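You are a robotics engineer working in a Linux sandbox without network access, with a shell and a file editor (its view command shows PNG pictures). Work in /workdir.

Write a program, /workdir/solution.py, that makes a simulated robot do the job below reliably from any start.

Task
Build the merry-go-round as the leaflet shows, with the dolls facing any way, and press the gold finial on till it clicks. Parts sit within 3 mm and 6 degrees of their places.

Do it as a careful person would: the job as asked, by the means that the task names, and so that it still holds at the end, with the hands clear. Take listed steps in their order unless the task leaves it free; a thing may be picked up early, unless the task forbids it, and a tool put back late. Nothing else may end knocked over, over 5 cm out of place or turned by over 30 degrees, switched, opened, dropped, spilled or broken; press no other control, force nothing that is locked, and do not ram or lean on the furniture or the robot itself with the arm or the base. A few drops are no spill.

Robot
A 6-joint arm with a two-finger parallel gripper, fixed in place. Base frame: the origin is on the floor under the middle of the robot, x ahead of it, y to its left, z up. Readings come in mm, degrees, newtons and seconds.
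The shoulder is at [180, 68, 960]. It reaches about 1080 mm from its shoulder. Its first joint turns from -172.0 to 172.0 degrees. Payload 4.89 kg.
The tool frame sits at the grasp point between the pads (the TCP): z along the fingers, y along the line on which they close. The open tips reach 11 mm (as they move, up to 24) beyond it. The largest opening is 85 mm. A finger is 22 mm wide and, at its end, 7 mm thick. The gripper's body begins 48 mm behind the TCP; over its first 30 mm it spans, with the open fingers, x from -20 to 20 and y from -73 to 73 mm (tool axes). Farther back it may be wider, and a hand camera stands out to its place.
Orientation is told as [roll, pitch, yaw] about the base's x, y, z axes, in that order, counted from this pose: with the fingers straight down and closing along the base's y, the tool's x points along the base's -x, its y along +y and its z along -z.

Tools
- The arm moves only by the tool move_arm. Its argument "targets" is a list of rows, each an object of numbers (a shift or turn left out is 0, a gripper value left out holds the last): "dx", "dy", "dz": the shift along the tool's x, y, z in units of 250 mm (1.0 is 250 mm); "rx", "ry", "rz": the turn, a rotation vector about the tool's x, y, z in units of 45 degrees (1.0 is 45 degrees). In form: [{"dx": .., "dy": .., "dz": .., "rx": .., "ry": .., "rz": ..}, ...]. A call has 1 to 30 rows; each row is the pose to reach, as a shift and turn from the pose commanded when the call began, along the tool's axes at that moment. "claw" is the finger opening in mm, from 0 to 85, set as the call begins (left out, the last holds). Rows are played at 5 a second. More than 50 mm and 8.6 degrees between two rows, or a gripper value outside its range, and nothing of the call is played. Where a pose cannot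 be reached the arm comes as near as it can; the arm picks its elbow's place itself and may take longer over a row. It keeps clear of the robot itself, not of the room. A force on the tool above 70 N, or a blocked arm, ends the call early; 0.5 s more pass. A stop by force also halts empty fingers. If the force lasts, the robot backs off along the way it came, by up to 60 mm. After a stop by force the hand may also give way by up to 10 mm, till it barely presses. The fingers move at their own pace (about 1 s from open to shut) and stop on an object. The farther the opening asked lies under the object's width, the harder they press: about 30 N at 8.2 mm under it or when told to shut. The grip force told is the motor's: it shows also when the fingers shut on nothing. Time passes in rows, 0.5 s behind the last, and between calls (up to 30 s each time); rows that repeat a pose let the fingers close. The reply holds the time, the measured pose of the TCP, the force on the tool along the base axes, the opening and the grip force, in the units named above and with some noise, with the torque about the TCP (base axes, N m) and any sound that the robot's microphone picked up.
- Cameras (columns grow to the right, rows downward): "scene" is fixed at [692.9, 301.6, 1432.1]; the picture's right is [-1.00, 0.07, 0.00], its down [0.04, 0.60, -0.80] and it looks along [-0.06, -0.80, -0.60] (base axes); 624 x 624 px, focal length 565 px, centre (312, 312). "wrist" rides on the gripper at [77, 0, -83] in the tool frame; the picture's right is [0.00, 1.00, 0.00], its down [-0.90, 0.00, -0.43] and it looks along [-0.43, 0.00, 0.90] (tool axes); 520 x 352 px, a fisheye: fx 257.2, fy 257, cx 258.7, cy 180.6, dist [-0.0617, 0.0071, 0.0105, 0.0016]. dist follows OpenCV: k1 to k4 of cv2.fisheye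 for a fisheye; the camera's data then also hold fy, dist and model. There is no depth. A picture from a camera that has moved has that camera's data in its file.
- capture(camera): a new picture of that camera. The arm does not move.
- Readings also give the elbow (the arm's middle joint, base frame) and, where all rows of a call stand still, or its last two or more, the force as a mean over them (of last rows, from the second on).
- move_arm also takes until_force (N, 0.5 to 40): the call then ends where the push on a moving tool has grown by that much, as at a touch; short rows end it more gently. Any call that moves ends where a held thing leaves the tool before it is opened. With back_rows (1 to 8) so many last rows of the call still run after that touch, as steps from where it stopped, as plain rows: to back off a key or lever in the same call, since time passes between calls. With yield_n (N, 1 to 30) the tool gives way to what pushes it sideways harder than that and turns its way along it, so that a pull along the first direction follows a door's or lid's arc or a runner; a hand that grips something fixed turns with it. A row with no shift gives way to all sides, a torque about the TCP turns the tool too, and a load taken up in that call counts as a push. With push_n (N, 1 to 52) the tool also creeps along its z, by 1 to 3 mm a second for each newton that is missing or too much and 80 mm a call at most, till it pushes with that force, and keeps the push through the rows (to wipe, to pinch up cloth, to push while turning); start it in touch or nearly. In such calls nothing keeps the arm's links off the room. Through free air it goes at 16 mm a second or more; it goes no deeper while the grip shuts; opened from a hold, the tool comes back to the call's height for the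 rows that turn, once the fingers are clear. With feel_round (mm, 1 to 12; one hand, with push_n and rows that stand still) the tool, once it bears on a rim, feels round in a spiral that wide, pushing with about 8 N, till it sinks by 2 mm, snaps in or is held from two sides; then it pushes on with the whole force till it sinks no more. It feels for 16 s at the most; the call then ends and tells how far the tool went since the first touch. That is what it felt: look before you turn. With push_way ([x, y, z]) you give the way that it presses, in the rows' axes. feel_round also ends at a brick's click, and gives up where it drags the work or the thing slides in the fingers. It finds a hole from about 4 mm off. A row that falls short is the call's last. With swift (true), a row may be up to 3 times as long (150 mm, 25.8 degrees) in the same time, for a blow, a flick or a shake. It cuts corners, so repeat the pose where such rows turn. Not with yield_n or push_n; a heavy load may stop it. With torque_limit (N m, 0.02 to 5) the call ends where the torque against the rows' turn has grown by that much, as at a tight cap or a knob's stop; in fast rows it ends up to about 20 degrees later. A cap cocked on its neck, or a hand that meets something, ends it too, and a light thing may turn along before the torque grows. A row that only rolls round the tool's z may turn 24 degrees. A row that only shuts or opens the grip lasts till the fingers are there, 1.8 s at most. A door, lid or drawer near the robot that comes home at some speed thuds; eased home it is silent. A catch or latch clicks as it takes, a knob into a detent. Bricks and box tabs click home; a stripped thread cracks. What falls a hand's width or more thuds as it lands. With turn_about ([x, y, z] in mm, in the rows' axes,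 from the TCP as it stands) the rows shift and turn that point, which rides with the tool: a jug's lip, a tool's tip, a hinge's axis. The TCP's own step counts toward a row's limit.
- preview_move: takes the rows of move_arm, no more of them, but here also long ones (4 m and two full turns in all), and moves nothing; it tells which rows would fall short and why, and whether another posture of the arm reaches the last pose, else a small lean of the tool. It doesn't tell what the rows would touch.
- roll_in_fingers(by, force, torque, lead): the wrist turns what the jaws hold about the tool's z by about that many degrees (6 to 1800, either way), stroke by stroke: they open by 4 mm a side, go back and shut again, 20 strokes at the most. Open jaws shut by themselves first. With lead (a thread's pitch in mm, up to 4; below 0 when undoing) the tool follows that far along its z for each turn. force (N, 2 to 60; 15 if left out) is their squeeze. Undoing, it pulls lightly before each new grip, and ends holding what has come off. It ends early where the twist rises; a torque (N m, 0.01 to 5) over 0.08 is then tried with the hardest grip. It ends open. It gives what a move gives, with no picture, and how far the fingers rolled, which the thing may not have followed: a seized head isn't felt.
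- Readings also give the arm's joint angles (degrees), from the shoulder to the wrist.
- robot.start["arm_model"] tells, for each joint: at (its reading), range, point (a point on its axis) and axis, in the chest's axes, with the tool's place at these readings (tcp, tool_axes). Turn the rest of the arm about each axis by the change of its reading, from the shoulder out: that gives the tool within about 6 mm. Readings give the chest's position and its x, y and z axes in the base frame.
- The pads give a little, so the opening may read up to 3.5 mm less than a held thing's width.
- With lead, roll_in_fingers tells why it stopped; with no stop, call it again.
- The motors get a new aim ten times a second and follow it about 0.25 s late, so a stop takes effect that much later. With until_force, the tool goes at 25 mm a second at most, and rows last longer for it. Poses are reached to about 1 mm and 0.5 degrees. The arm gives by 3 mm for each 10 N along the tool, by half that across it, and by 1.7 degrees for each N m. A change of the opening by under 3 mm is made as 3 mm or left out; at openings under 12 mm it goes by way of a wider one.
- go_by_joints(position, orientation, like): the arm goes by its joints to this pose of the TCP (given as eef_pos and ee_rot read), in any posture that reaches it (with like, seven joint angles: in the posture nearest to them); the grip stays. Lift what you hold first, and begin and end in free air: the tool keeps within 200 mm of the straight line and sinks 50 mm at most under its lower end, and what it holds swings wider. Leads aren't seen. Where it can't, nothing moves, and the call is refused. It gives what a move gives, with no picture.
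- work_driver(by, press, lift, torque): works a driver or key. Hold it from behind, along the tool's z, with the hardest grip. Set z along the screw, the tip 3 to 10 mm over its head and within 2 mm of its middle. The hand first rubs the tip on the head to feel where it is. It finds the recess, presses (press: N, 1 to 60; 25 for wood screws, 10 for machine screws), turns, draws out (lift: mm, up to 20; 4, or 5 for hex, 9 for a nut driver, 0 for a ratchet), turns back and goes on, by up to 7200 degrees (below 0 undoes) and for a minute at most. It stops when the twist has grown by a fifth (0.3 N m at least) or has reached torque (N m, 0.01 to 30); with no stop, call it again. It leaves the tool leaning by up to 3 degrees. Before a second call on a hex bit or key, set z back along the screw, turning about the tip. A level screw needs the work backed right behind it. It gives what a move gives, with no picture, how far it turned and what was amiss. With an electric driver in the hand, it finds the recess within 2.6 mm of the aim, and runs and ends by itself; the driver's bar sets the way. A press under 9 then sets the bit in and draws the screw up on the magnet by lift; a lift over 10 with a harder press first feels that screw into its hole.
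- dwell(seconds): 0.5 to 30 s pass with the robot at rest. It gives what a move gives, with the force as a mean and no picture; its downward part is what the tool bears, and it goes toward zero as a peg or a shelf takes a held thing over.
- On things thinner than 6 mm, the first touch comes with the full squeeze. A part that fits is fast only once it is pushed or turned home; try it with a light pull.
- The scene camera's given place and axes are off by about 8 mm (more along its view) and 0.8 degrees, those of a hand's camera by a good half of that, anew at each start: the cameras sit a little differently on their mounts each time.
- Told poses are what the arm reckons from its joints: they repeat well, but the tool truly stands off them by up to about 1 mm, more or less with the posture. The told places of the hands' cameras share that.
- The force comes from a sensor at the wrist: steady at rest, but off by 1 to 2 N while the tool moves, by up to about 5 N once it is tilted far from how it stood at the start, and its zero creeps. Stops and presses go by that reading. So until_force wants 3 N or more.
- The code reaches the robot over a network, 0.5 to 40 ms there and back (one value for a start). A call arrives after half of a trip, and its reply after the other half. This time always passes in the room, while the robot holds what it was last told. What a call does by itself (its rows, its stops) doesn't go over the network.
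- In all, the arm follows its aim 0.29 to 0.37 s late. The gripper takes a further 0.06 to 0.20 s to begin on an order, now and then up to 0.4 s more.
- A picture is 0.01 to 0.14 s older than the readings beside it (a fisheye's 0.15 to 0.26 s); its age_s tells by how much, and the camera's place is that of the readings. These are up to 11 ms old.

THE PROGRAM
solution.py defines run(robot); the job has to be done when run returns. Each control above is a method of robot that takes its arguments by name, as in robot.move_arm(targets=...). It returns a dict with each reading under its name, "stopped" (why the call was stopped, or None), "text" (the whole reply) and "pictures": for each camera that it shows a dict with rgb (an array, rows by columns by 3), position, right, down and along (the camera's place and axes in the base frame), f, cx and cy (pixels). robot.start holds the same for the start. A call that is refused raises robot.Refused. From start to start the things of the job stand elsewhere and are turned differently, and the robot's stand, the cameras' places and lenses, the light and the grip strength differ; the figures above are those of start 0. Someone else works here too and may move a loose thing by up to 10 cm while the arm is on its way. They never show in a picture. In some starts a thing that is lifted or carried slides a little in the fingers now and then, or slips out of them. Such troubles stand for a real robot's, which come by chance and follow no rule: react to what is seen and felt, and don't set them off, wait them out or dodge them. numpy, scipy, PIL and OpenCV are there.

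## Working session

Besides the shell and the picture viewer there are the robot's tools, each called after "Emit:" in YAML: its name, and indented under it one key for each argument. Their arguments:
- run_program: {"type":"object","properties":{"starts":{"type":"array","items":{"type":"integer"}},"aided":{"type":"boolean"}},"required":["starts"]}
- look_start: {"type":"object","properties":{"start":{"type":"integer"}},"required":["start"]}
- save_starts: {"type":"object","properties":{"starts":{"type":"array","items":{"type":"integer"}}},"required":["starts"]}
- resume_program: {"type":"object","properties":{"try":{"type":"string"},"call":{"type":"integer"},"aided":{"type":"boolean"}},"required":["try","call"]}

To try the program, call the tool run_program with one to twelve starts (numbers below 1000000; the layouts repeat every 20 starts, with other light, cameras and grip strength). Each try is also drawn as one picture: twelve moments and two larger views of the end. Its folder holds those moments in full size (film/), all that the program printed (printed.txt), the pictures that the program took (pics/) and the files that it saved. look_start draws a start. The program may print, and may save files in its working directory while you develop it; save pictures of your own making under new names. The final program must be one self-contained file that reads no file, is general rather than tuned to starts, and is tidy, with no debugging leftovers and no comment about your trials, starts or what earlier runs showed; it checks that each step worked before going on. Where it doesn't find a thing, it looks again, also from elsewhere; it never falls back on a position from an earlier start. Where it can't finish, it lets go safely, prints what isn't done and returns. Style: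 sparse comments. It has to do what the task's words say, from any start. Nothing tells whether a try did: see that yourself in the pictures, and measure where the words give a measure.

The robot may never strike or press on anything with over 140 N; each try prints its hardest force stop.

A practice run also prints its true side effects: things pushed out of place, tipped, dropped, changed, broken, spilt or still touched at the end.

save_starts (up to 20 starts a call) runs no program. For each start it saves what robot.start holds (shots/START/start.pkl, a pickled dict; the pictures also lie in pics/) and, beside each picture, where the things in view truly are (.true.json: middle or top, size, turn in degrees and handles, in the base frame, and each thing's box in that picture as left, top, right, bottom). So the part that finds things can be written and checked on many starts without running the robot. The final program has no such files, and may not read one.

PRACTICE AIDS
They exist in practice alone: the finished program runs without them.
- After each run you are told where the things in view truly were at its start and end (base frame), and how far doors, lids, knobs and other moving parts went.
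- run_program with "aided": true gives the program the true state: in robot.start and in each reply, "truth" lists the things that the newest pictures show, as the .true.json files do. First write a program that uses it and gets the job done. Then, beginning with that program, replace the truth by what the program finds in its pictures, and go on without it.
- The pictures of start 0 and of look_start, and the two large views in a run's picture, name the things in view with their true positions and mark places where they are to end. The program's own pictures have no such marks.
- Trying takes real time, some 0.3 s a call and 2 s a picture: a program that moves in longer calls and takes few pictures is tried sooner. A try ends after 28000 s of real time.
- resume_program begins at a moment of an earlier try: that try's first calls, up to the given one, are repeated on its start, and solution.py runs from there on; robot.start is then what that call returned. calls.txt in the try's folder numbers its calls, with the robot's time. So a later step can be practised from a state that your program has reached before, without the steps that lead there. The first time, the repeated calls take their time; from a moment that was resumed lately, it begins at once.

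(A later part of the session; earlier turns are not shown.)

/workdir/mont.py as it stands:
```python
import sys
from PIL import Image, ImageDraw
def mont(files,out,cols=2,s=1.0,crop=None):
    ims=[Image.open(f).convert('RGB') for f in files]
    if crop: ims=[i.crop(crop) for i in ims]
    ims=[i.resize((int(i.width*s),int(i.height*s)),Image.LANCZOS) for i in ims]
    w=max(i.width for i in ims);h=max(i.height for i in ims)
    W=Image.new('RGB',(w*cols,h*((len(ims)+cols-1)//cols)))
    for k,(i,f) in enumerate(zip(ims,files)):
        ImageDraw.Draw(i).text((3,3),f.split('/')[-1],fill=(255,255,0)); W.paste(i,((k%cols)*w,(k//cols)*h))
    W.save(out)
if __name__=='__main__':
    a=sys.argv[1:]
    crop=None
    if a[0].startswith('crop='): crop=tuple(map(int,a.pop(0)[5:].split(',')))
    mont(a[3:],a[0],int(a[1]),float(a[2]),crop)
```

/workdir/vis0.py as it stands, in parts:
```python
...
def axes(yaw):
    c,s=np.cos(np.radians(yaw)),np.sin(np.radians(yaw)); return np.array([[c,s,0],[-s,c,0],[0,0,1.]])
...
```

View /workdir/v/a.png

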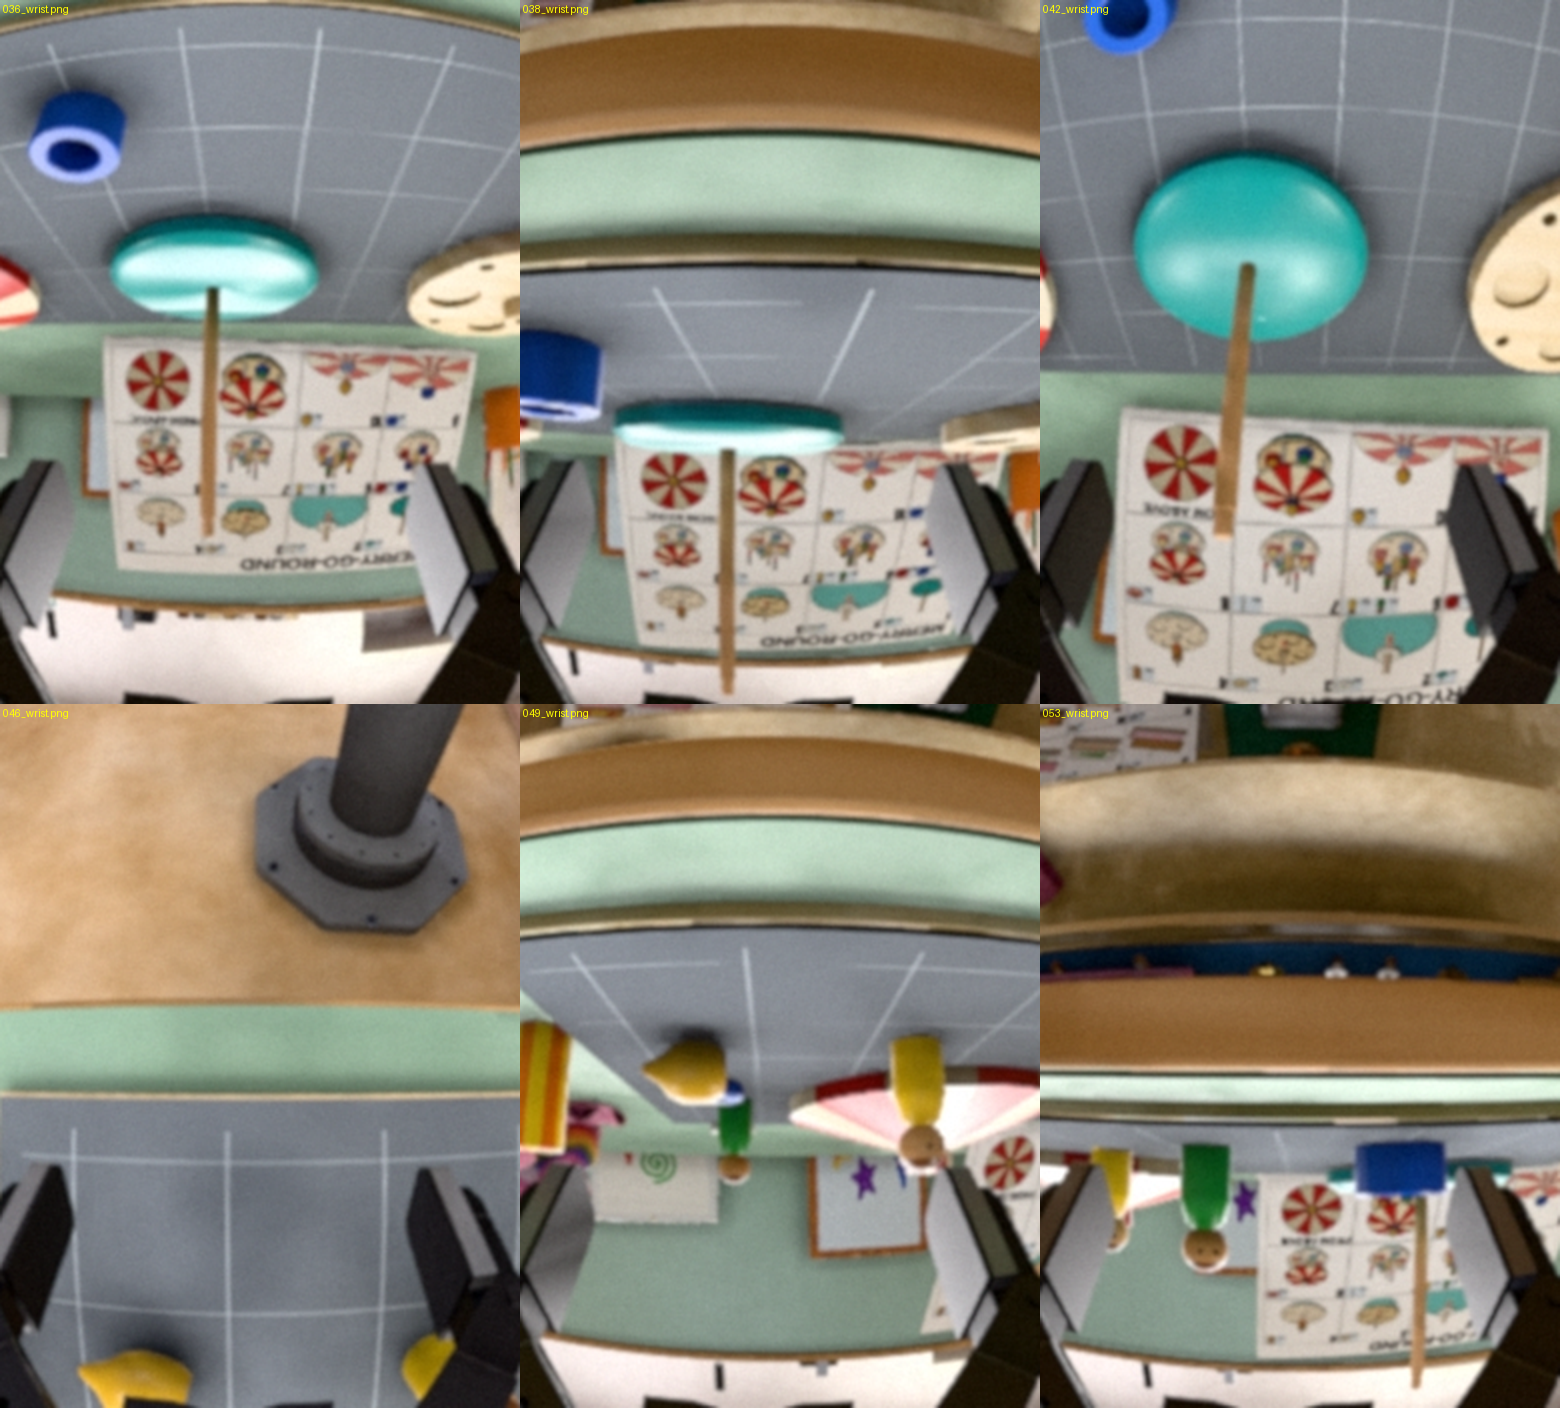

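```bash
cd /workdir; mkdir -p src; cat > src/a_base.py <<'EOF'
"""Builds the toy merry-go-round of the leaflet and presses its finial on."""
from dataclasses import dataclass, field, replace

import cv2
import numpy as np
from scipy import ndimage as ndi
from scipy.optimize import least_squares, minimize
from scipy.spatial.transform import Rotation

UP = np.array([0.0, 0.0, 1.0])
DOWNWARD = np.diag([-1.0, 1.0, -1.0])


class Trouble(Exception):
    """A step did not work; it may be tried again."""


class Stuck(Exception):
    """The job cannot go on."""


def unit(v):
    return v / (np.linalg.norm(v, axis=-1, keepdims=True) + 1e-12)


def rot(vector):
    return Rotation.from_rotvec(vector, degrees=True).as_matrix()


def turn_of(matrix):
    return Rotation.from_matrix(matrix).as_rotvec(degrees=True)


def heading(angle):
    return np.array([np.cos(np.radians(angle)), np.sin(np.radians(angle)), 0.0])


def bearing(v):
    return np.degrees(np.arctan2(v[1], v[0]))


def wrap(angle, period=360.0):
    return (angle + period / 2) % period - period / 2


def apart(a, b):
    return float(np.hypot(a[0] - b[0], a[1] - b[1]))


def angle_between(a, b):
    return float(np.degrees(np.arccos(np.clip(unit(a) @ unit(b), -1, 1))))


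def swing(a, b):
    """The shortest rotation that takes direction a to b."""
    axis = np.cross(a, b)
    if np.linalg.norm(axis) < 1e-9:
        axis = np.cross(a, [0.6, 0.8, 0.1])
    return rot(unit(axis) * angle_between(a, b))


def attitude(yaw, lean=0.0):
    """Tool axes; a positive lean brings the hand camera over the fingertips."""
    return rot(UP * yaw) @ rot([0, lean, 0]) @ DOWNWARD


def ramp(x, low, high):
    return np.clip((x - low) / (high - low), 0, 1)


EOF
cat > src/b_view.py <<'EOF'
# ---------------------------------------------------------------- pictures

class View:
    """One picture with its camera."""

    def __init__(self, picture, mount=np.zeros(6), tool=None, gap=85.0):
        self.rgb = np.asarray(picture["rgb"])[..., :3].astype(np.float32)
        self.told_p = np.array(picture["position"], float)
        self.told_R = Rotation.from_matrix(np.array([picture[k] for k in ("right", "down", "along")]).T).as_matrix()
        self.f = np.array([picture["f"], picture.get("fy", picture["f"])])
        self.c = np.array([picture["cx"], picture["cy"]])
        self.k = picture.get("dist")
        self.tool, self.gap = tool, gap
        self.open = np.ones(self.rgb.shape[:2], np.float32)
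        self.maps = {}
        self.remount(mount)

    def remount(self, mount):
        self.p = self.told_p + self.told_R @ mount[:3]
        self.R = self.told_R @ rot(mount[3:])

    def _radial(self, t):
        s = t * t
        return 1 + s * (self.k[0] + s * (self.k[1] + s * (self.k[2] + s * self.k[3])))

    def project(self, points):
        q = (points - self.p) @ self.R
        if self.k is None:
            return q[..., :2] / np.maximum(q[..., 2:], 1.0) * self.f + self.c
        r = np.hypot(q[..., 0], q[..., 1]) + 1e-9
        t = np.minimum(np.arctan2(r, q[..., 2]), 1.5)
        return q[..., :2] * (t * self._radial(t) / r)[..., None] * self.f + self.c

    def ray(self, uv):
        a = (np.asarray(uv, float) - self.c) / self.f
        if self.k is None:
            return unit(np.concatenate([a, np.ones_like(a[..., :1])], -1)) @ self.R.T
        r = t = np.linalg.norm(a, axis=-1, keepdims=True) + 1e-9
        for _ in range(8):
            t = r / self._radial(t)
        return np.concatenate([a / r * np.sin(t), np.cos(t)], -1) @ self.R.T

    def on_level(self, uv, z):
        d = self.ray(uv)
        return self.p + d * ((z - self.p[2]) / np.minimum(d[..., 2:], -0.02))

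    @staticmethod
    def sample(image, uv, how=cv2.INTER_LINEAR):
        flat = np.asarray(uv, np.float32).reshape(-1, 2)
        rows = np.pad(flat, ((0, -len(flat) % 256 or 256), (0, 0))).reshape(-1, 256, 2)
        out = cv2.remap(image, rows, None, how).reshape((-1,) + image.shape[2:])
        return out[:len(flat)].reshape(np.shape(uv)[:-1] + image.shape[2:])

    def shows(self, uv):
        return self.sample(self.open, uv) > 0.99

    def blank(self, edges):
        """Leaves out the part of the picture that a convex body covers."""
        steps = np.linspace(0, 1, 7)[:, None, None, None]
        points = (edges[:, None] * steps + edges[None] * (1 - steps)).reshape(-1, 3)
        points = points[(points - self.p) @ self.R[:, 2] > 5]
        if len(points) > 2:
            hull = cv2.convexHull(self.project(points).clip(-4000, 4000).astype(np.float32))
            cv2.fillConvexPoly(self.open, np.round(hull).astype(np.int32), 0)


EOF
cat > src/d_board.py <<'EOF'
# ---------------------------------------------------------------- the board

BOARD_HALF = np.array([430.0, 170.0])
BOARD_THICK = 8.0
GRID_STEP = np.array([49.78, 49.35])


class Board:
    """The grey project board: u runs along it, v away from the robot."""

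    def __init__(self, x):
        self.x = np.array(x, float)
        self.centre, self.z, self.yaw = self.x[:3], self.x[2], self.x[3]
        self.axes = rot(UP * self.yaw)

    def world(self, local):
        return np.asarray(local, float) @ self.axes.T + self.centre

    def local(self, points):
        return (points - self.centre) @ self.axes

    def inset(self, points):
        """How far points lie inside the board's edge."""
        return (BOARD_HALF - np.abs(self.local(points)[..., :2])).min(-1)

    def floor(self, points):
        return np.where(self.inset(points) > 0, self.z, self.z - BOARD_THICK)


def outline_score(views, x, margin):
    along, across = np.linspace(-0.95, 0.95, 30), np.linspace(-0.9, 0.9, 20)
    edge = np.array([(a, s, 0, s) for s in (-1, 1) for a in along] + [(s, a, s, 0) for s in (-1, 1) for a in across])
    offsets = np.array([0.3, 0.65, 1.0, -0.3, -0.65, -1.0])[:, None, None] * margin
    flat = edge[:, :2] * BOARD_HALF + offsets * edge[:, 2:]
    points = Board(x).world(np.concatenate([flat, 0 * flat[..., :1]], -1))
    total = 0.0
    for view in views:
        uv = view.project(points)
        green = view.sample(view.colour("table"), uv)
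        total += ((green[:3] - green[3:]) * view.shows(uv).all(0)).mean()
    return total / len(views)


def fit_outline(views, x, margins):
    for margin in margins:
        start = x + np.vstack([np.zeros(4), np.diag([margin, margin, margin, margin / 8]) / 2])
        x = minimize(lambda y: -outline_score(views, y, margin), x, method="Nelder-Mead",
                     options=dict(initial_simplex=start, xatol=0.5, fatol=1e-3)).x
    return x, outline_score(views, x, margins[-1])


def board_in_scene(view):
    """A first estimate from the fixed camera, searched for round each teal patch."""
    count, _, stats, centres = cv2.connectedComponentsWithStats((view.colour("teal") > 0.5).astype(np.uint8))
    guesses = []
    for i in 1 + np.argsort(-stats[1:count, cv2.CC_STAT_AREA])[:3]:
        for z in np.arange(620.0, 900.0, 30.0):
            spot = view.on_level(centres[i], z + 15)
            for yaw in bearing(spot) - 90 + np.arange(-72.0, 73.0, 6.0):
                for back in (0.0, 45.0):
                    x = np.r_[(spot - heading(yaw + 90) * back)[:2], z, yaw]
                    guesses.append((outline_score([view], x, 60), tuple(x)))
    fits = [fit_outline([view], np.array(x), (50, 25)) for _, x in sorted(guesses)[-6:]]
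    x, score = max(fits, key=lambda fit: fit[1], default=(None, 0.0))
    return Board(x) if score > 0.35 else None


def grid_ridges(view, board, reach):
    """Points of the board's printed lines, with where the picture shows them."""
    between = np.array([0.28, 0.5, 0.72])
    cells = [(i, j + b, 0, 1) for i in range(-8, 9) for j in range(-3, 3) for b in between]
    cells += [(i + b, j, 1, 0) for i in range(-8, 8) for j in range(-3, 4) for b in between]
    cells = np.array(cells)
    local = np.c_[cells[:, :2] * GRID_STEP, np.zeros(len(cells))]
    tangent = np.c_[cells[:, 2:], np.zeros(len(cells))]
    normal = tangent[:, [1, 0, 2]]
    distance = np.linalg.norm(board.world(local) - view.p, axis=1)
    local, tangent, normal = (a[distance < 440] for a in (local, tangent, normal))
    steps = np.arange(-reach - 6, reach + 6.1, 0.5)
    strip = local[:, None, None] + normal[:, None, None] * steps[:, None] + tangent[:, None, None] * np.arange(-4.0, 5, 2)[:, None, None]
    uv = view.project(board.world(strip))
    light = np.log(view.sample(view.rgb, uv, cv2.INTER_CUBIC).mean((1, 3)).clip(5))
    usable = view.shows(uv).all(1) & (view.sample(view.colour("grey"), uv).mean(1) > 0.5)
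    usable = ndi.minimum_filter1d(usable, 21, axis=1, mode="constant")
    ridge = -ndi.gaussian_filter1d(light, 2.5, axis=1, order=2) * usable
    ridge *= np.abs(np.roll(light, 9, 1) - np.roll(light, -9, 1)) < 0.08
    rows, i = np.arange(len(local)), ridge[:, 1:-1].argmax(1) + 1
    a, b, c = ridge[rows, i - 1], ridge[rows, i], ridge[rows, i + 1]
    found = local + normal * (steps[i] + 0.25 * (a - c) / np.minimum(a - 2 * b + c, -1e-9))[:, None]
    at = view.project(board.world(found))
    across = unit(view.project(board.world(found + tangent)) - at)[:, ::-1] * [1, -1]
    keep = (b > 0.0012) & (a > 0) & (c > 0)
    return local[keep], at[keep], across[keep]


def calibrate(views, board):
    """Finds the hand camera's true mounting and the board's place from its grid."""
    x = np.r_[np.zeros(6), fit_outline(views, board.x, (40, 20))[0]]
    for reach, scale in ((20, 4.0), (14, 2.0), (6, 0.7), (3, 0.3), (3, 0.3)):
        seen = [grid_ridges(view, Board(x[6:]), reach) for view in views]

        def misfit(y):
            frame, out = Board(y[6:]), [y[:6] / [30, 30, 30, 3, 3, 3]]
            for view, (local, at, across) in zip(views, seen):
                view.remount(y[:6])
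                out.append(((view.project(frame.world(local)) - at) * across).sum(1))
            return np.concatenate(out)

        x = least_squares(misfit, x, loss="cauchy", f_scale=scale).x
        errors = np.abs(misfit(x)[6:])
    return x[:6], Board(x[6:]), int((errors < 0.5).sum()), float(np.median(errors))


EOF
cat > build.py <<'EOF'
import glob,sys
def source(): return ''.join(open(f).read() for f in sorted(glob.glob('/workdir/src/[a-z]_*.py')))
if __name__=='__main__':
    s=source()
    for t in sys.argv[1:]: s+='\n\n'+open(t).read()
    open('/workdir/solution.py','w').write(s.rstrip()+'\n')
EOF
cat > dev.py <<'EOF'
import build,pickle,json,glob,time
exec(compile(build.source(),'main','exec'))
np.set_printoptions(precision=2,suppress=True,linewidth=200)
STARTS=(0,1,3,4,8,11,12,14,16,18)
def truth(s): return json.load(open(f'shots/{s%20}/pics/000_scene.true.json'))['things']
def true_board(s):
    p=[o for o in truth(s) if o['name']=='canopy pole'][0]['centre']; return Board([p[0]-262,p[1]-283.3,748,-135])
def tool_of(r): return np.array(r['eef_pos'],float),Rotation.from_euler('xyz',r['ee_rot'],degrees=True).as_matrix()@DOWNWARD
def save(path,im): cv2.imwrite(path,np.clip(im,0,255).astype(np.uint8)[...,::-1])
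EOF
python3 - <<'EOF'
from dev import *
# colour statistics by surface, per start
def stat(v,P):
    uv=v.project(np.array(P,float)); ok=(np.linalg.norm(uv-v.c,axis=1)<230)&(uv[:,1]>3)&(uv[:,1]<(225 if v.k is not None else 620)) if v.k is not None else np.ones(len(uv),bool)
    return v.sample(v.rgb,uv[ok])
for s in STARTS:
    b=true_board(s); L=pickle.load(open(f'runs/005_start{s}/log.pkl','rb')); vs=[View(l['pic']) for l in L[:6]]
    sc=View(pickle.load(open(f'shots/{s}/start.pkl','rb'))['pictures']['scene'])
    mat=b.world([(u,v,0) for u in range(-400,401,20) for v in range(-150,151,20)]); tab=b.world([(u,-195,-8) for u in range(-400,401,20)])
    out=[]
    for V in (vs,[sc]):
        for P in (mat,tab,b.world([(u,45+v,20) for u in(-35,35) for v in(-35,35)])): out.append(np.median(np.vstack([stat(v,P) for v in V]),0).astype(int))
    print(s,*out)
EOF
```

```text
0 [125 128 132] [165 191 160] [ 89 201 195] [ 97 101 104] [139 162 140] [ 78 162 157]
1 [131 137 148] [173 203 180] [ 81 209 210] [ 95 106 121] [129 165 155] [ 61 171 180]
3 [115 120 129] [157 183 157] [ 60 177 174] [102 109 118] [148 177 156] [ 53 142 142]
4 [119 124 127] [147 177 151] [ 73 191 184] [107 114 114] [136 164 142] [ 60 176 166]
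8 [72 75 77] [101 124 104] [ 45 130 126] [67 73 78] [105 130 111] [ 24 125 122]
11 [101 112 120] [144 171 145] [ 60 167 164] [110 118 125] [143 174 149] [ 55 163 158]
12 [123 107  99] [162 167 125] [ 41 159 138] [121 115 112] [221 164 105] [ 32 162 143]
14 [103 101 110] [137 159 138] [ 59 156 156] [86 90 96] [118 143 124] [ 52 143 140]
16 [109 115 121] [151 177 149] [ 51 174 169] [ 92 101 109] [148 119 100] [ 19 149 147]
18 [108 118 129] [141 174 152] [ 58 187 187] [ 97 100 107] [104  68  32] [ 39 141 140]
```

```bash
cd /workdir
R=runs/005_start; python3 mont.py v/a.png 3 1 ${R}12/pics/{003,007,011,015}_wrist.png ${R}16/pics/{003,011}_wrist.png ${R}8/pics/{003,011}_wrist.png ${R}4/pics/003_wrist.png ${R}18/pics/{003,011}_wrist.png ${R}11/pics/007_wrist.png
```

```text
Traceback (most recent call last):
  File "/workdir/mont.py", line 16, in <module>
    mont(a[3:],a[0],int(a[1]),float(a[2]),crop)
    ~~~~^^^^^^^^^^^^^^^^^^^^^^^^^^^^^^^^^^^^^^^
  File "/workdir/mont.py", line 4, in mont
    ims=[Image.open(f).convert('RGB') for f in files]
         ~~~~~~~~~~^^^
FileNotFoundError: [Errno 2] No such file or directory: 'runs/005_start12/pics/007_wrist.png'
```

View /workdir/v/a.png

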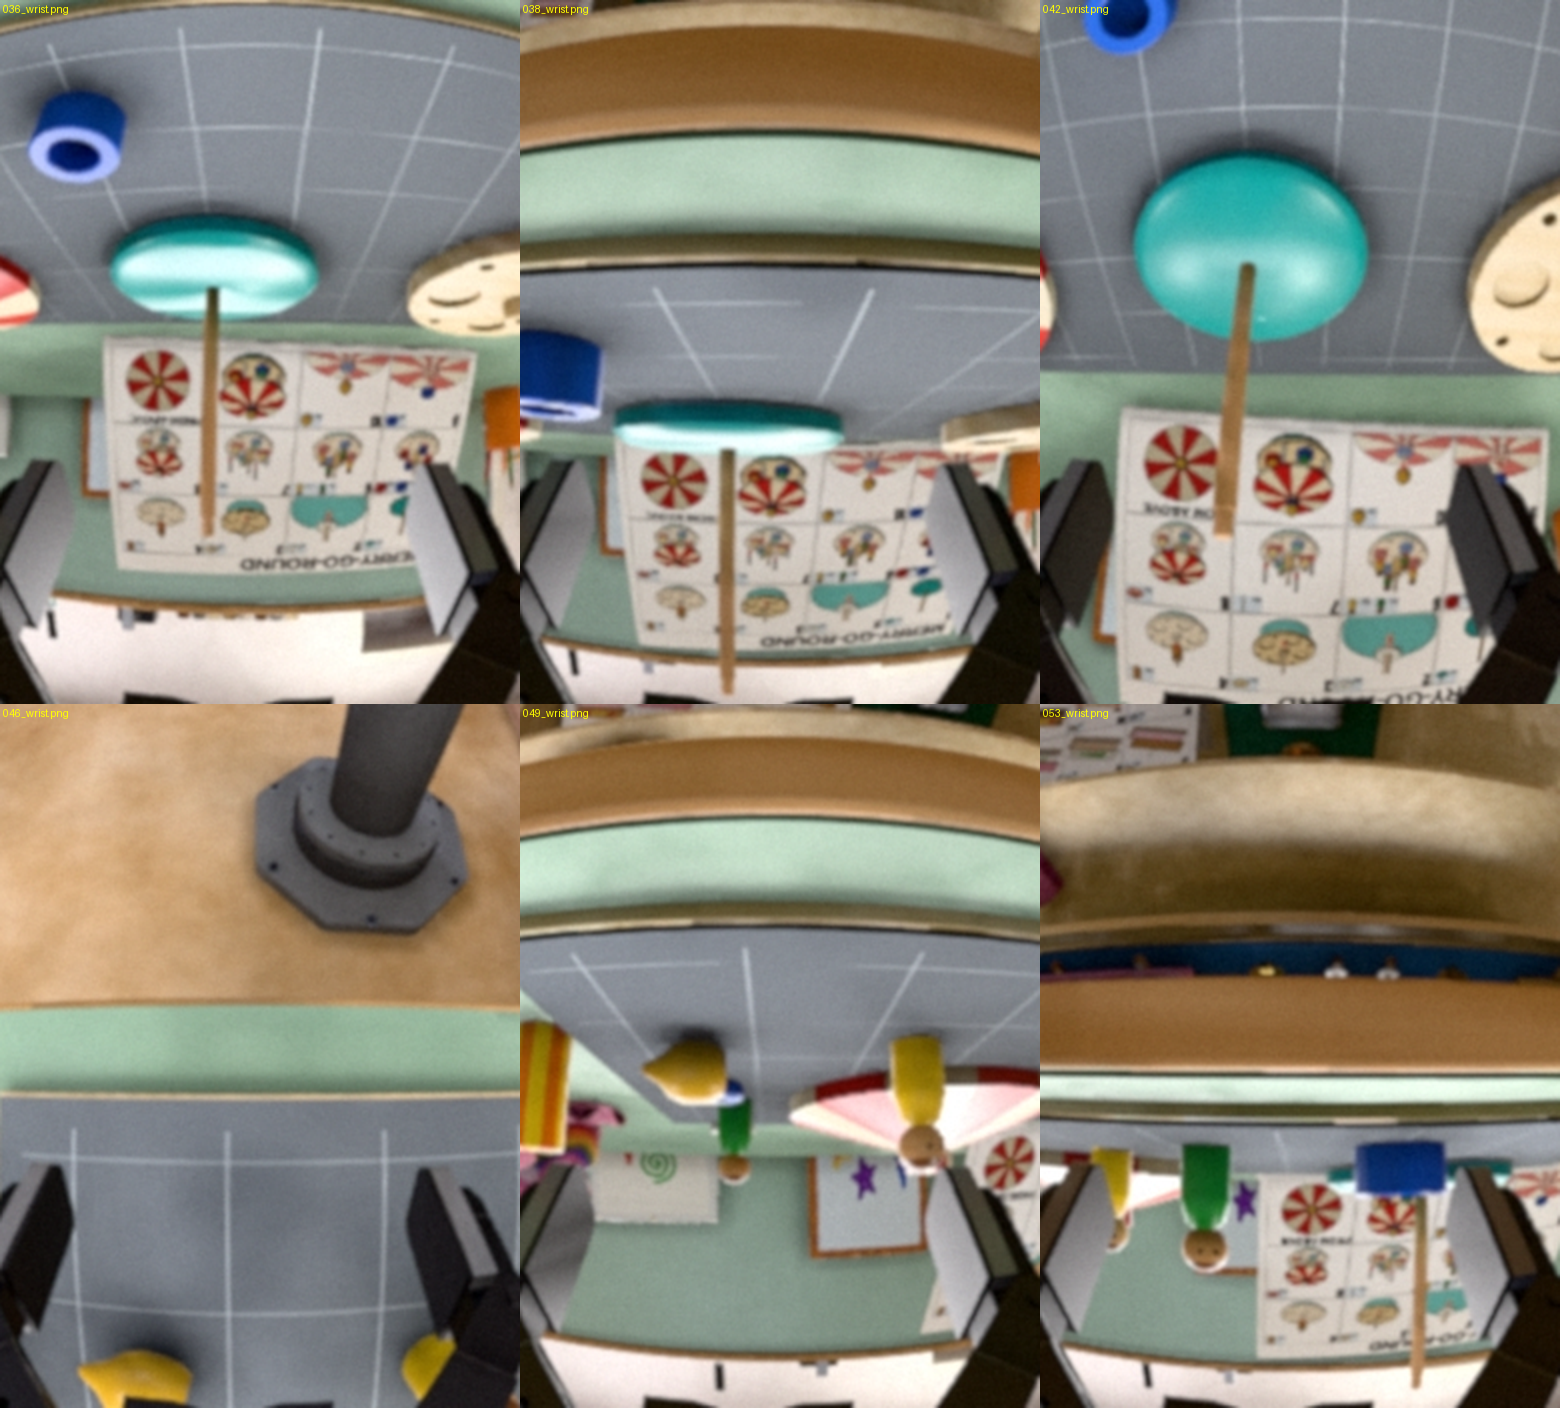

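```bash
cd /workdir; cat >> dev.py <<'EOF'
_L={}
def log(s):
    if s not in _L: _L[s]=pickle.load(open(f'runs/005_start{s}/log.pkl','rb'))
    return _L[s]
def grid(ims,cols):
    h=max(i.shape[0] for i in ims);w=max(i.shape[1] for i in ims)
    ims=[np.pad(i,((0,h-i.shape[0]),(0,w-i.shape[1]),(0,0))) for i in ims]; ims+=[ims[0]*0]*(-len(ims)%cols)
    return np.vstack([np.hstack(ims[i:i+cols]) for i in range(0,len(ims),cols)])
EOF
python3 - <<'EOF'
from dev import *
save('v/a.png',grid([log(s)[i]['pic']['rgb'] for s,i in [(12,0),(12,2),(12,4),(12,6),(16,0),(16,4),(8,0),(8,4),(4,1)]],3))
EOF
```

```text
(no output)
```

View /workdir/v/a.png

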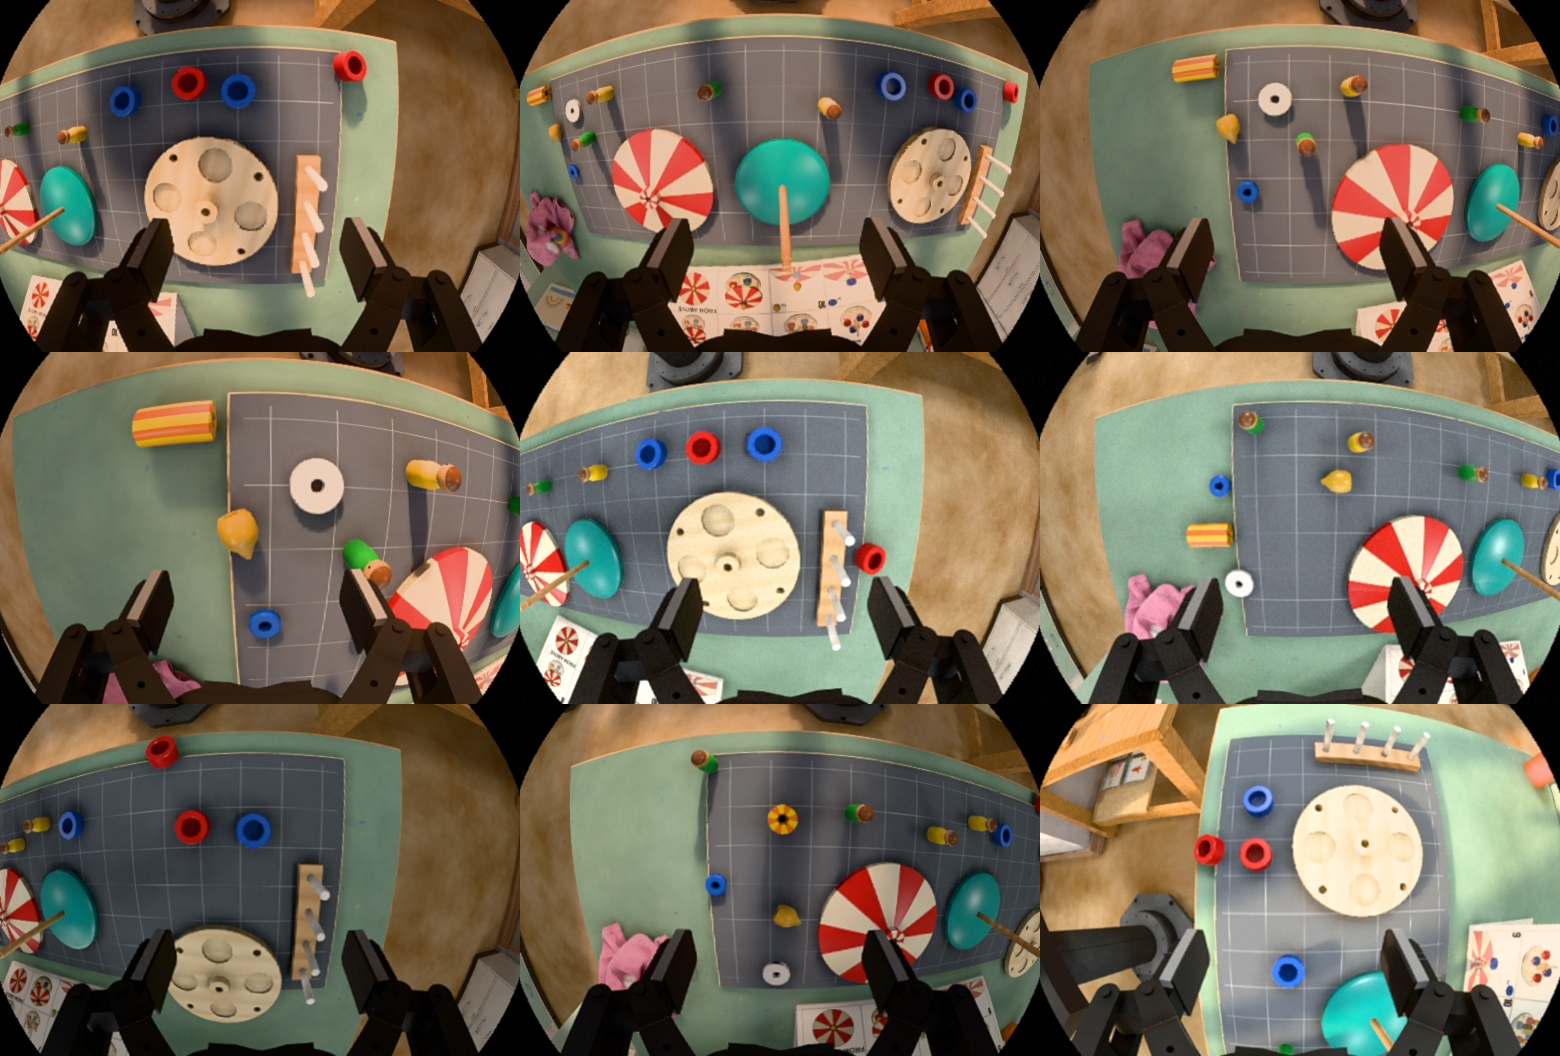

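```bash
cd /workdir; python3 - <<'EOF'
s=open('src/b_view.py').read()
s=s.replace('''        self.maps = {}
        self.remount(mount)
''','''        self.grey, self.maps = np.full(3, 110.0, np.float32), {}
        self.remount(mount)
        if self.k is not None:
            rows, columns = np.indices(self.open.shape)
            self.open[np.hypot(columns - self.c[0], rows - self.c[1]) > 0.96 * self.f[0]] = 0
        if tool is not None:
            for low, high in hand_boxes(gap, fingers_only=True):
                self.blank(box_corners(low - 1.5, high + 1.5) @ tool[1].T + tool[0])
''')
s=s.replace('''    def blank(self, edges):''','''    def balance(self, board, fallback):
        """Takes the board's grey as the measure of the light's colour and strength."""
        u, v = np.meshgrid(np.linspace(-410, 410, 83), np.linspace(-150, 150, 31))
        points = board.world(np.stack([u, v, 0 * u], -1).reshape(-1, 3))
        pixels = np.round(self.project(points) / 3) * 3
        pixels = np.unique(pixels[self.shows(pixels)], axis=0)
        rgb = self.sample(self.rgb, pixels) + 1
        logs = np.log(rgb / fallback * fallback.mean())
        plain = (np.abs(logs[:, 1] - 0.55 * logs[:, 0] - 0.45 * logs[:, 2]) < 0.08) & (np.abs(logs[:, 0] - logs[:, 2]) < 0.4)
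        rgb = rgb[plain & (rgb.mean(1) > 35) & (rgb.mean(1) < 175)]
        self.grey, self.maps = np.median(rgb, axis=0) if len(rgb) > 40 else fallback, {}

    def colour(self, name):
        if name not in self.maps:
            if "rgb" not in self.maps:
                tint = self.grey / self.grey.mean() / np.float32([0.95, 1.0, 1.05])
                self.maps["rgb"] = (cv2.GaussianBlur(self.rgb, (0, 0), 0.7) / tint + 4) / (self.grey.mean() + 4)
            self.maps[name] = np.float32(COLOURS[name](*np.moveaxis(self.maps["rgb"], -1, 0)))
        return self.maps[name]

    def blank(self, edges):''')
s=s.replace('''class View:''','''def greenness(r, g, b):
    return np.log(g) - 0.55 * np.log(r) - 0.45 * np.log(b)


def pale(r, g, b):
    return ramp(r, 1.15, 1.45) * ramp(-greenness(r, g, b), -0.14, -0.08)


COLOURS = {
    "table": lambda r, g, b: ramp(greenness(r, g, b), 0.04, 0.11) * ramp(-np.abs(np.log(r / b)), -0.6, -0.4) * ramp(g / r, 0.9, 1.0),
    "grey": lambda r, g, b: ramp(-np.abs(greenness(r, g, b)), -0.1, -0.06) * ramp(-np.abs(np.log(r / b) + 0.05), -0.5, -0.35) * ramp(g, 0.3, 0.4),
    "teal": lambda r, g, b: ramp((np.minimum(g, b) - r) / g, 0.15, 0.35) * ramp(g / b, 0.72, 0.85),
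    "red": lambda r, g, b: ramp((r - np.maximum(g, b)) / r, 0.18, 0.42) * ramp((b - g) / r, -0.22, -0.12) * ramp((g - b) / r, -0.2, -0.1),
    "blue": lambda r, g, b: ramp((b - np.maximum(r, g)) / b, 0.12, 0.3),
    "green": lambda r, g, b: ramp((g - np.maximum(r, b)) / g, 0.17, 0.33),
    "yellow": lambda r, g, b: ramp((r - b) / r, 0.4, 0.62) * ramp((g - b) / r, 0.16, 0.3),
    "warm": lambda r, g, b: ramp((r - b) / r, 0.16, 0.34) * ramp(r / g, 0.95, 1.08),
    "white": lambda r, g, b: pale(r, g, b) * ramp(b / r, 0.7, 0.85),
    "wood": lambda r, g, b: np.maximum(pale(r, g, b) * ramp(-b / r, -0.98, -0.9), ramp((r - b) / r, 0.1, 0.24) * ramp(r / g, 0.96, 1.04)) * ramp(g / r, 0.55, 0.68),
    "canopy": lambda r, g, b: np.maximum(COLOURS["red"](r, g, b), np.maximum(pale(r, g, b), COLOURS["wood"](r, g, b))),
    "pink": lambda r, g, b: ramp((r - g) / r, 0.15, 0.25) * ramp((b - g) / r, 0.03, 0.09),
}


class View:''')
open('src/b_view.py','w').write(s)
EOF
cat > src/c_hand.py <<'EOF'
# ---------------------------------------------------------------- the hand's shape

CAMERA_AT = np.array([77.0, 0.0, -83.0])


def tip_reach(gap):
    """How far the fingertips stand beyond the TCP at an opening."""
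    return 11.0 + 0.93 * (np.sqrt(57.15 ** 2 - (gap / 2 - 4.9) ** 2) - 43.0)


def hand_boxes(gap, fingers_only=False):
    tip, half = tip_reach(gap), gap / 2
    boxes = [((-20, -38, -80), (20, 38, -48))]
    for low, high in (((-11, half, tip - 24), (11, half + 7.5, tip)),
                      ((-11, half, tip - 38), (11, half + 13, tip - 24)),
                      ((-15, half + 4, tip - 52), (15, half + 30, tip - 34)),
                      ((-19.5, half / 2 + 4, -62), (19.5, half / 2 + 52, tip - 48)),
                      ((-19.5, 0, -100), (19.5, half / 3 + 59, -58))):
        boxes += [(low, high), ((low[0], -high[1], low[2]), (high[0], -low[1], high[2]))]
    if not fingers_only:
        boxes += [((-53, -17, -118), (-30, 17, -83)), ((64, -13, -112), (94, 13, -80)), ((35, -7, -130), (70, 7, -103))]
    return [(np.array(low, float), np.array(high, float)) for low, high in boxes]


def box_corners(low, high):
    return np.array([[x, y, z] for x in (low[0], high[0]) for y in (low[1], high[1]) for z in (low[2], high[2])])


EOF
cat >> dev.py <<'EOF'
def views_of(s,n=None,mount=np.zeros(6)): return [View(l['pic'],mount,tool_of(l['r']),l['r']['finger_gap']) for l in log(s)[:n]]
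def scene_of(s): return View(pickle.load(open(f'shots/{s}/start.pkl','rb'))['pictures']['scene'])
EOF
python3 - <<'EOF'
from dev import *
cal={}
for s in range(20):
    sc=scene_of(s); t=time.time(); b=board_in_scene(sc); tb=true_board(s); d=b.x-tb.x; d[3]=wrap(d[3])
    print(s,d,round(outline_score([sc],b.x,25),2),round(time.time()-t,1),end=' ')
    if s in STARTS:
        vs=views_of(s,6); t=time.time()
        for v in vs: v.balance(b,v.grey)
        m,b,n,e=calibrate(vs,b); d=b.x-tb.x; d[3]=wrap(d[3]); print('|',m,d,n,round(e,2),round(time.time()-t,1),end=''); cal[s]=(m,b.x)
    print()
pickle.dump(cal,open('cal.pkl','wb'))
EOF
```

```text
0 [-10.69  -7.5    9.     0.75] 0.93 1.2 | [ 4.12 -3.05 -0.54 -0.69  0.45 -0.39] [-1.15  0.47  0.16 -0.13] 633 0.21 1.5
1 [3.55 8.81 0.93 1.23] 0.95 1.2 | [ 2.46 -0.41 11.4   0.14  0.14 -0.13] [-0.44  1.5  -1.61 -0.02] 725 0.23 1.3
2 [  2.2    1.56 -19.34  -0.41] 0.93 1.2 
3 [ 16.06  -0.04 -11.47   0.16] 0.95 1.2 | [ 1.92 -2.69 -1.3  -0.23  0.38  0.32] [ 0.21 -0.27 -0.14 -0.01] 687 0.22 1.3
4 [-4.   12.92 10.55  0.37] 0.89 1.1 | [ 2.93  1.26  0.86  0.34 -0.07  0.28] [1.44 0.63 0.55 0.07] 663 0.22 1.1
5 [-22.79  -3.74  14.67   0.92] 0.9 0.8 
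6 [12.33 20.82  9.15  0.28] 0.96 0.9 
7 [ 10.18   1.88 -11.15   1.45] 0.97 0.9 
8 [-1.5   4.18 -7.99  0.9 ] 0.9 1.0 | [-0.51 -1.25 -2.83 -0.48  0.29 -0.19] [-1.36 -0.38 -0.05 -0.1 ] 698 0.22 1.3
9 [-11.61 -14.06  -5.29   0.28] 0.94 1.0 
10 [ -7.78  13.53 -13.07  -0.54] 0.93 1.0 
11 [ 5.28 16.42 -8.19 -0.59] 0.95 0.9 | [-2.44 -0.18 -1.33  0.36 -0.47 -0.19] [-0.19  0.57 -0.11 -0.03] 688 0.23 1.1
12 [14.28  0.85  4.47 -0.85] 0.9 1.1 | [ 0.41  3.44 -2.6  -0.33  0.6   0.29] [ 1.01 -0.16 -0.04 -0.04] 616 0.21 1.3
13 [ 1.56  0.78 -1.09  0.38] 0.9 1.3 
14 [-17.85  -4.19  -0.65   0.53] 0.94 1.4 | [ 0.84  3.92  3.4  -0.01 -0.28  0.13] [-0.86 -0.27  1.52 -0.03] 688 0.22 1.1
15 [-18.     5.02   1.73   0.19] 0.96 0.6 
16 [  4.35 -13.11  -7.59  -0.23] 0.86 0.9 | [-2.5  -1.25 -3.14 -0.41 -0.24  0.1 ] [ 0.4   0.22 -0.44  0.08] 736 0.24 1.0
17 [ 0.86 -5.07 -3.32  0.24] 0.96 1.0 
18 [ -0.1  -31.83 -10.75  -0.68] 0.89 0.7 | [-0.18  0.58 -2.42  0.07 -0.42 -0.19] [-0.13  0.13 -0.03  0.02] 663 0.23 0.9
19 [  4.95 -18.6    2.06   0.94] 0.98 0.8 
```

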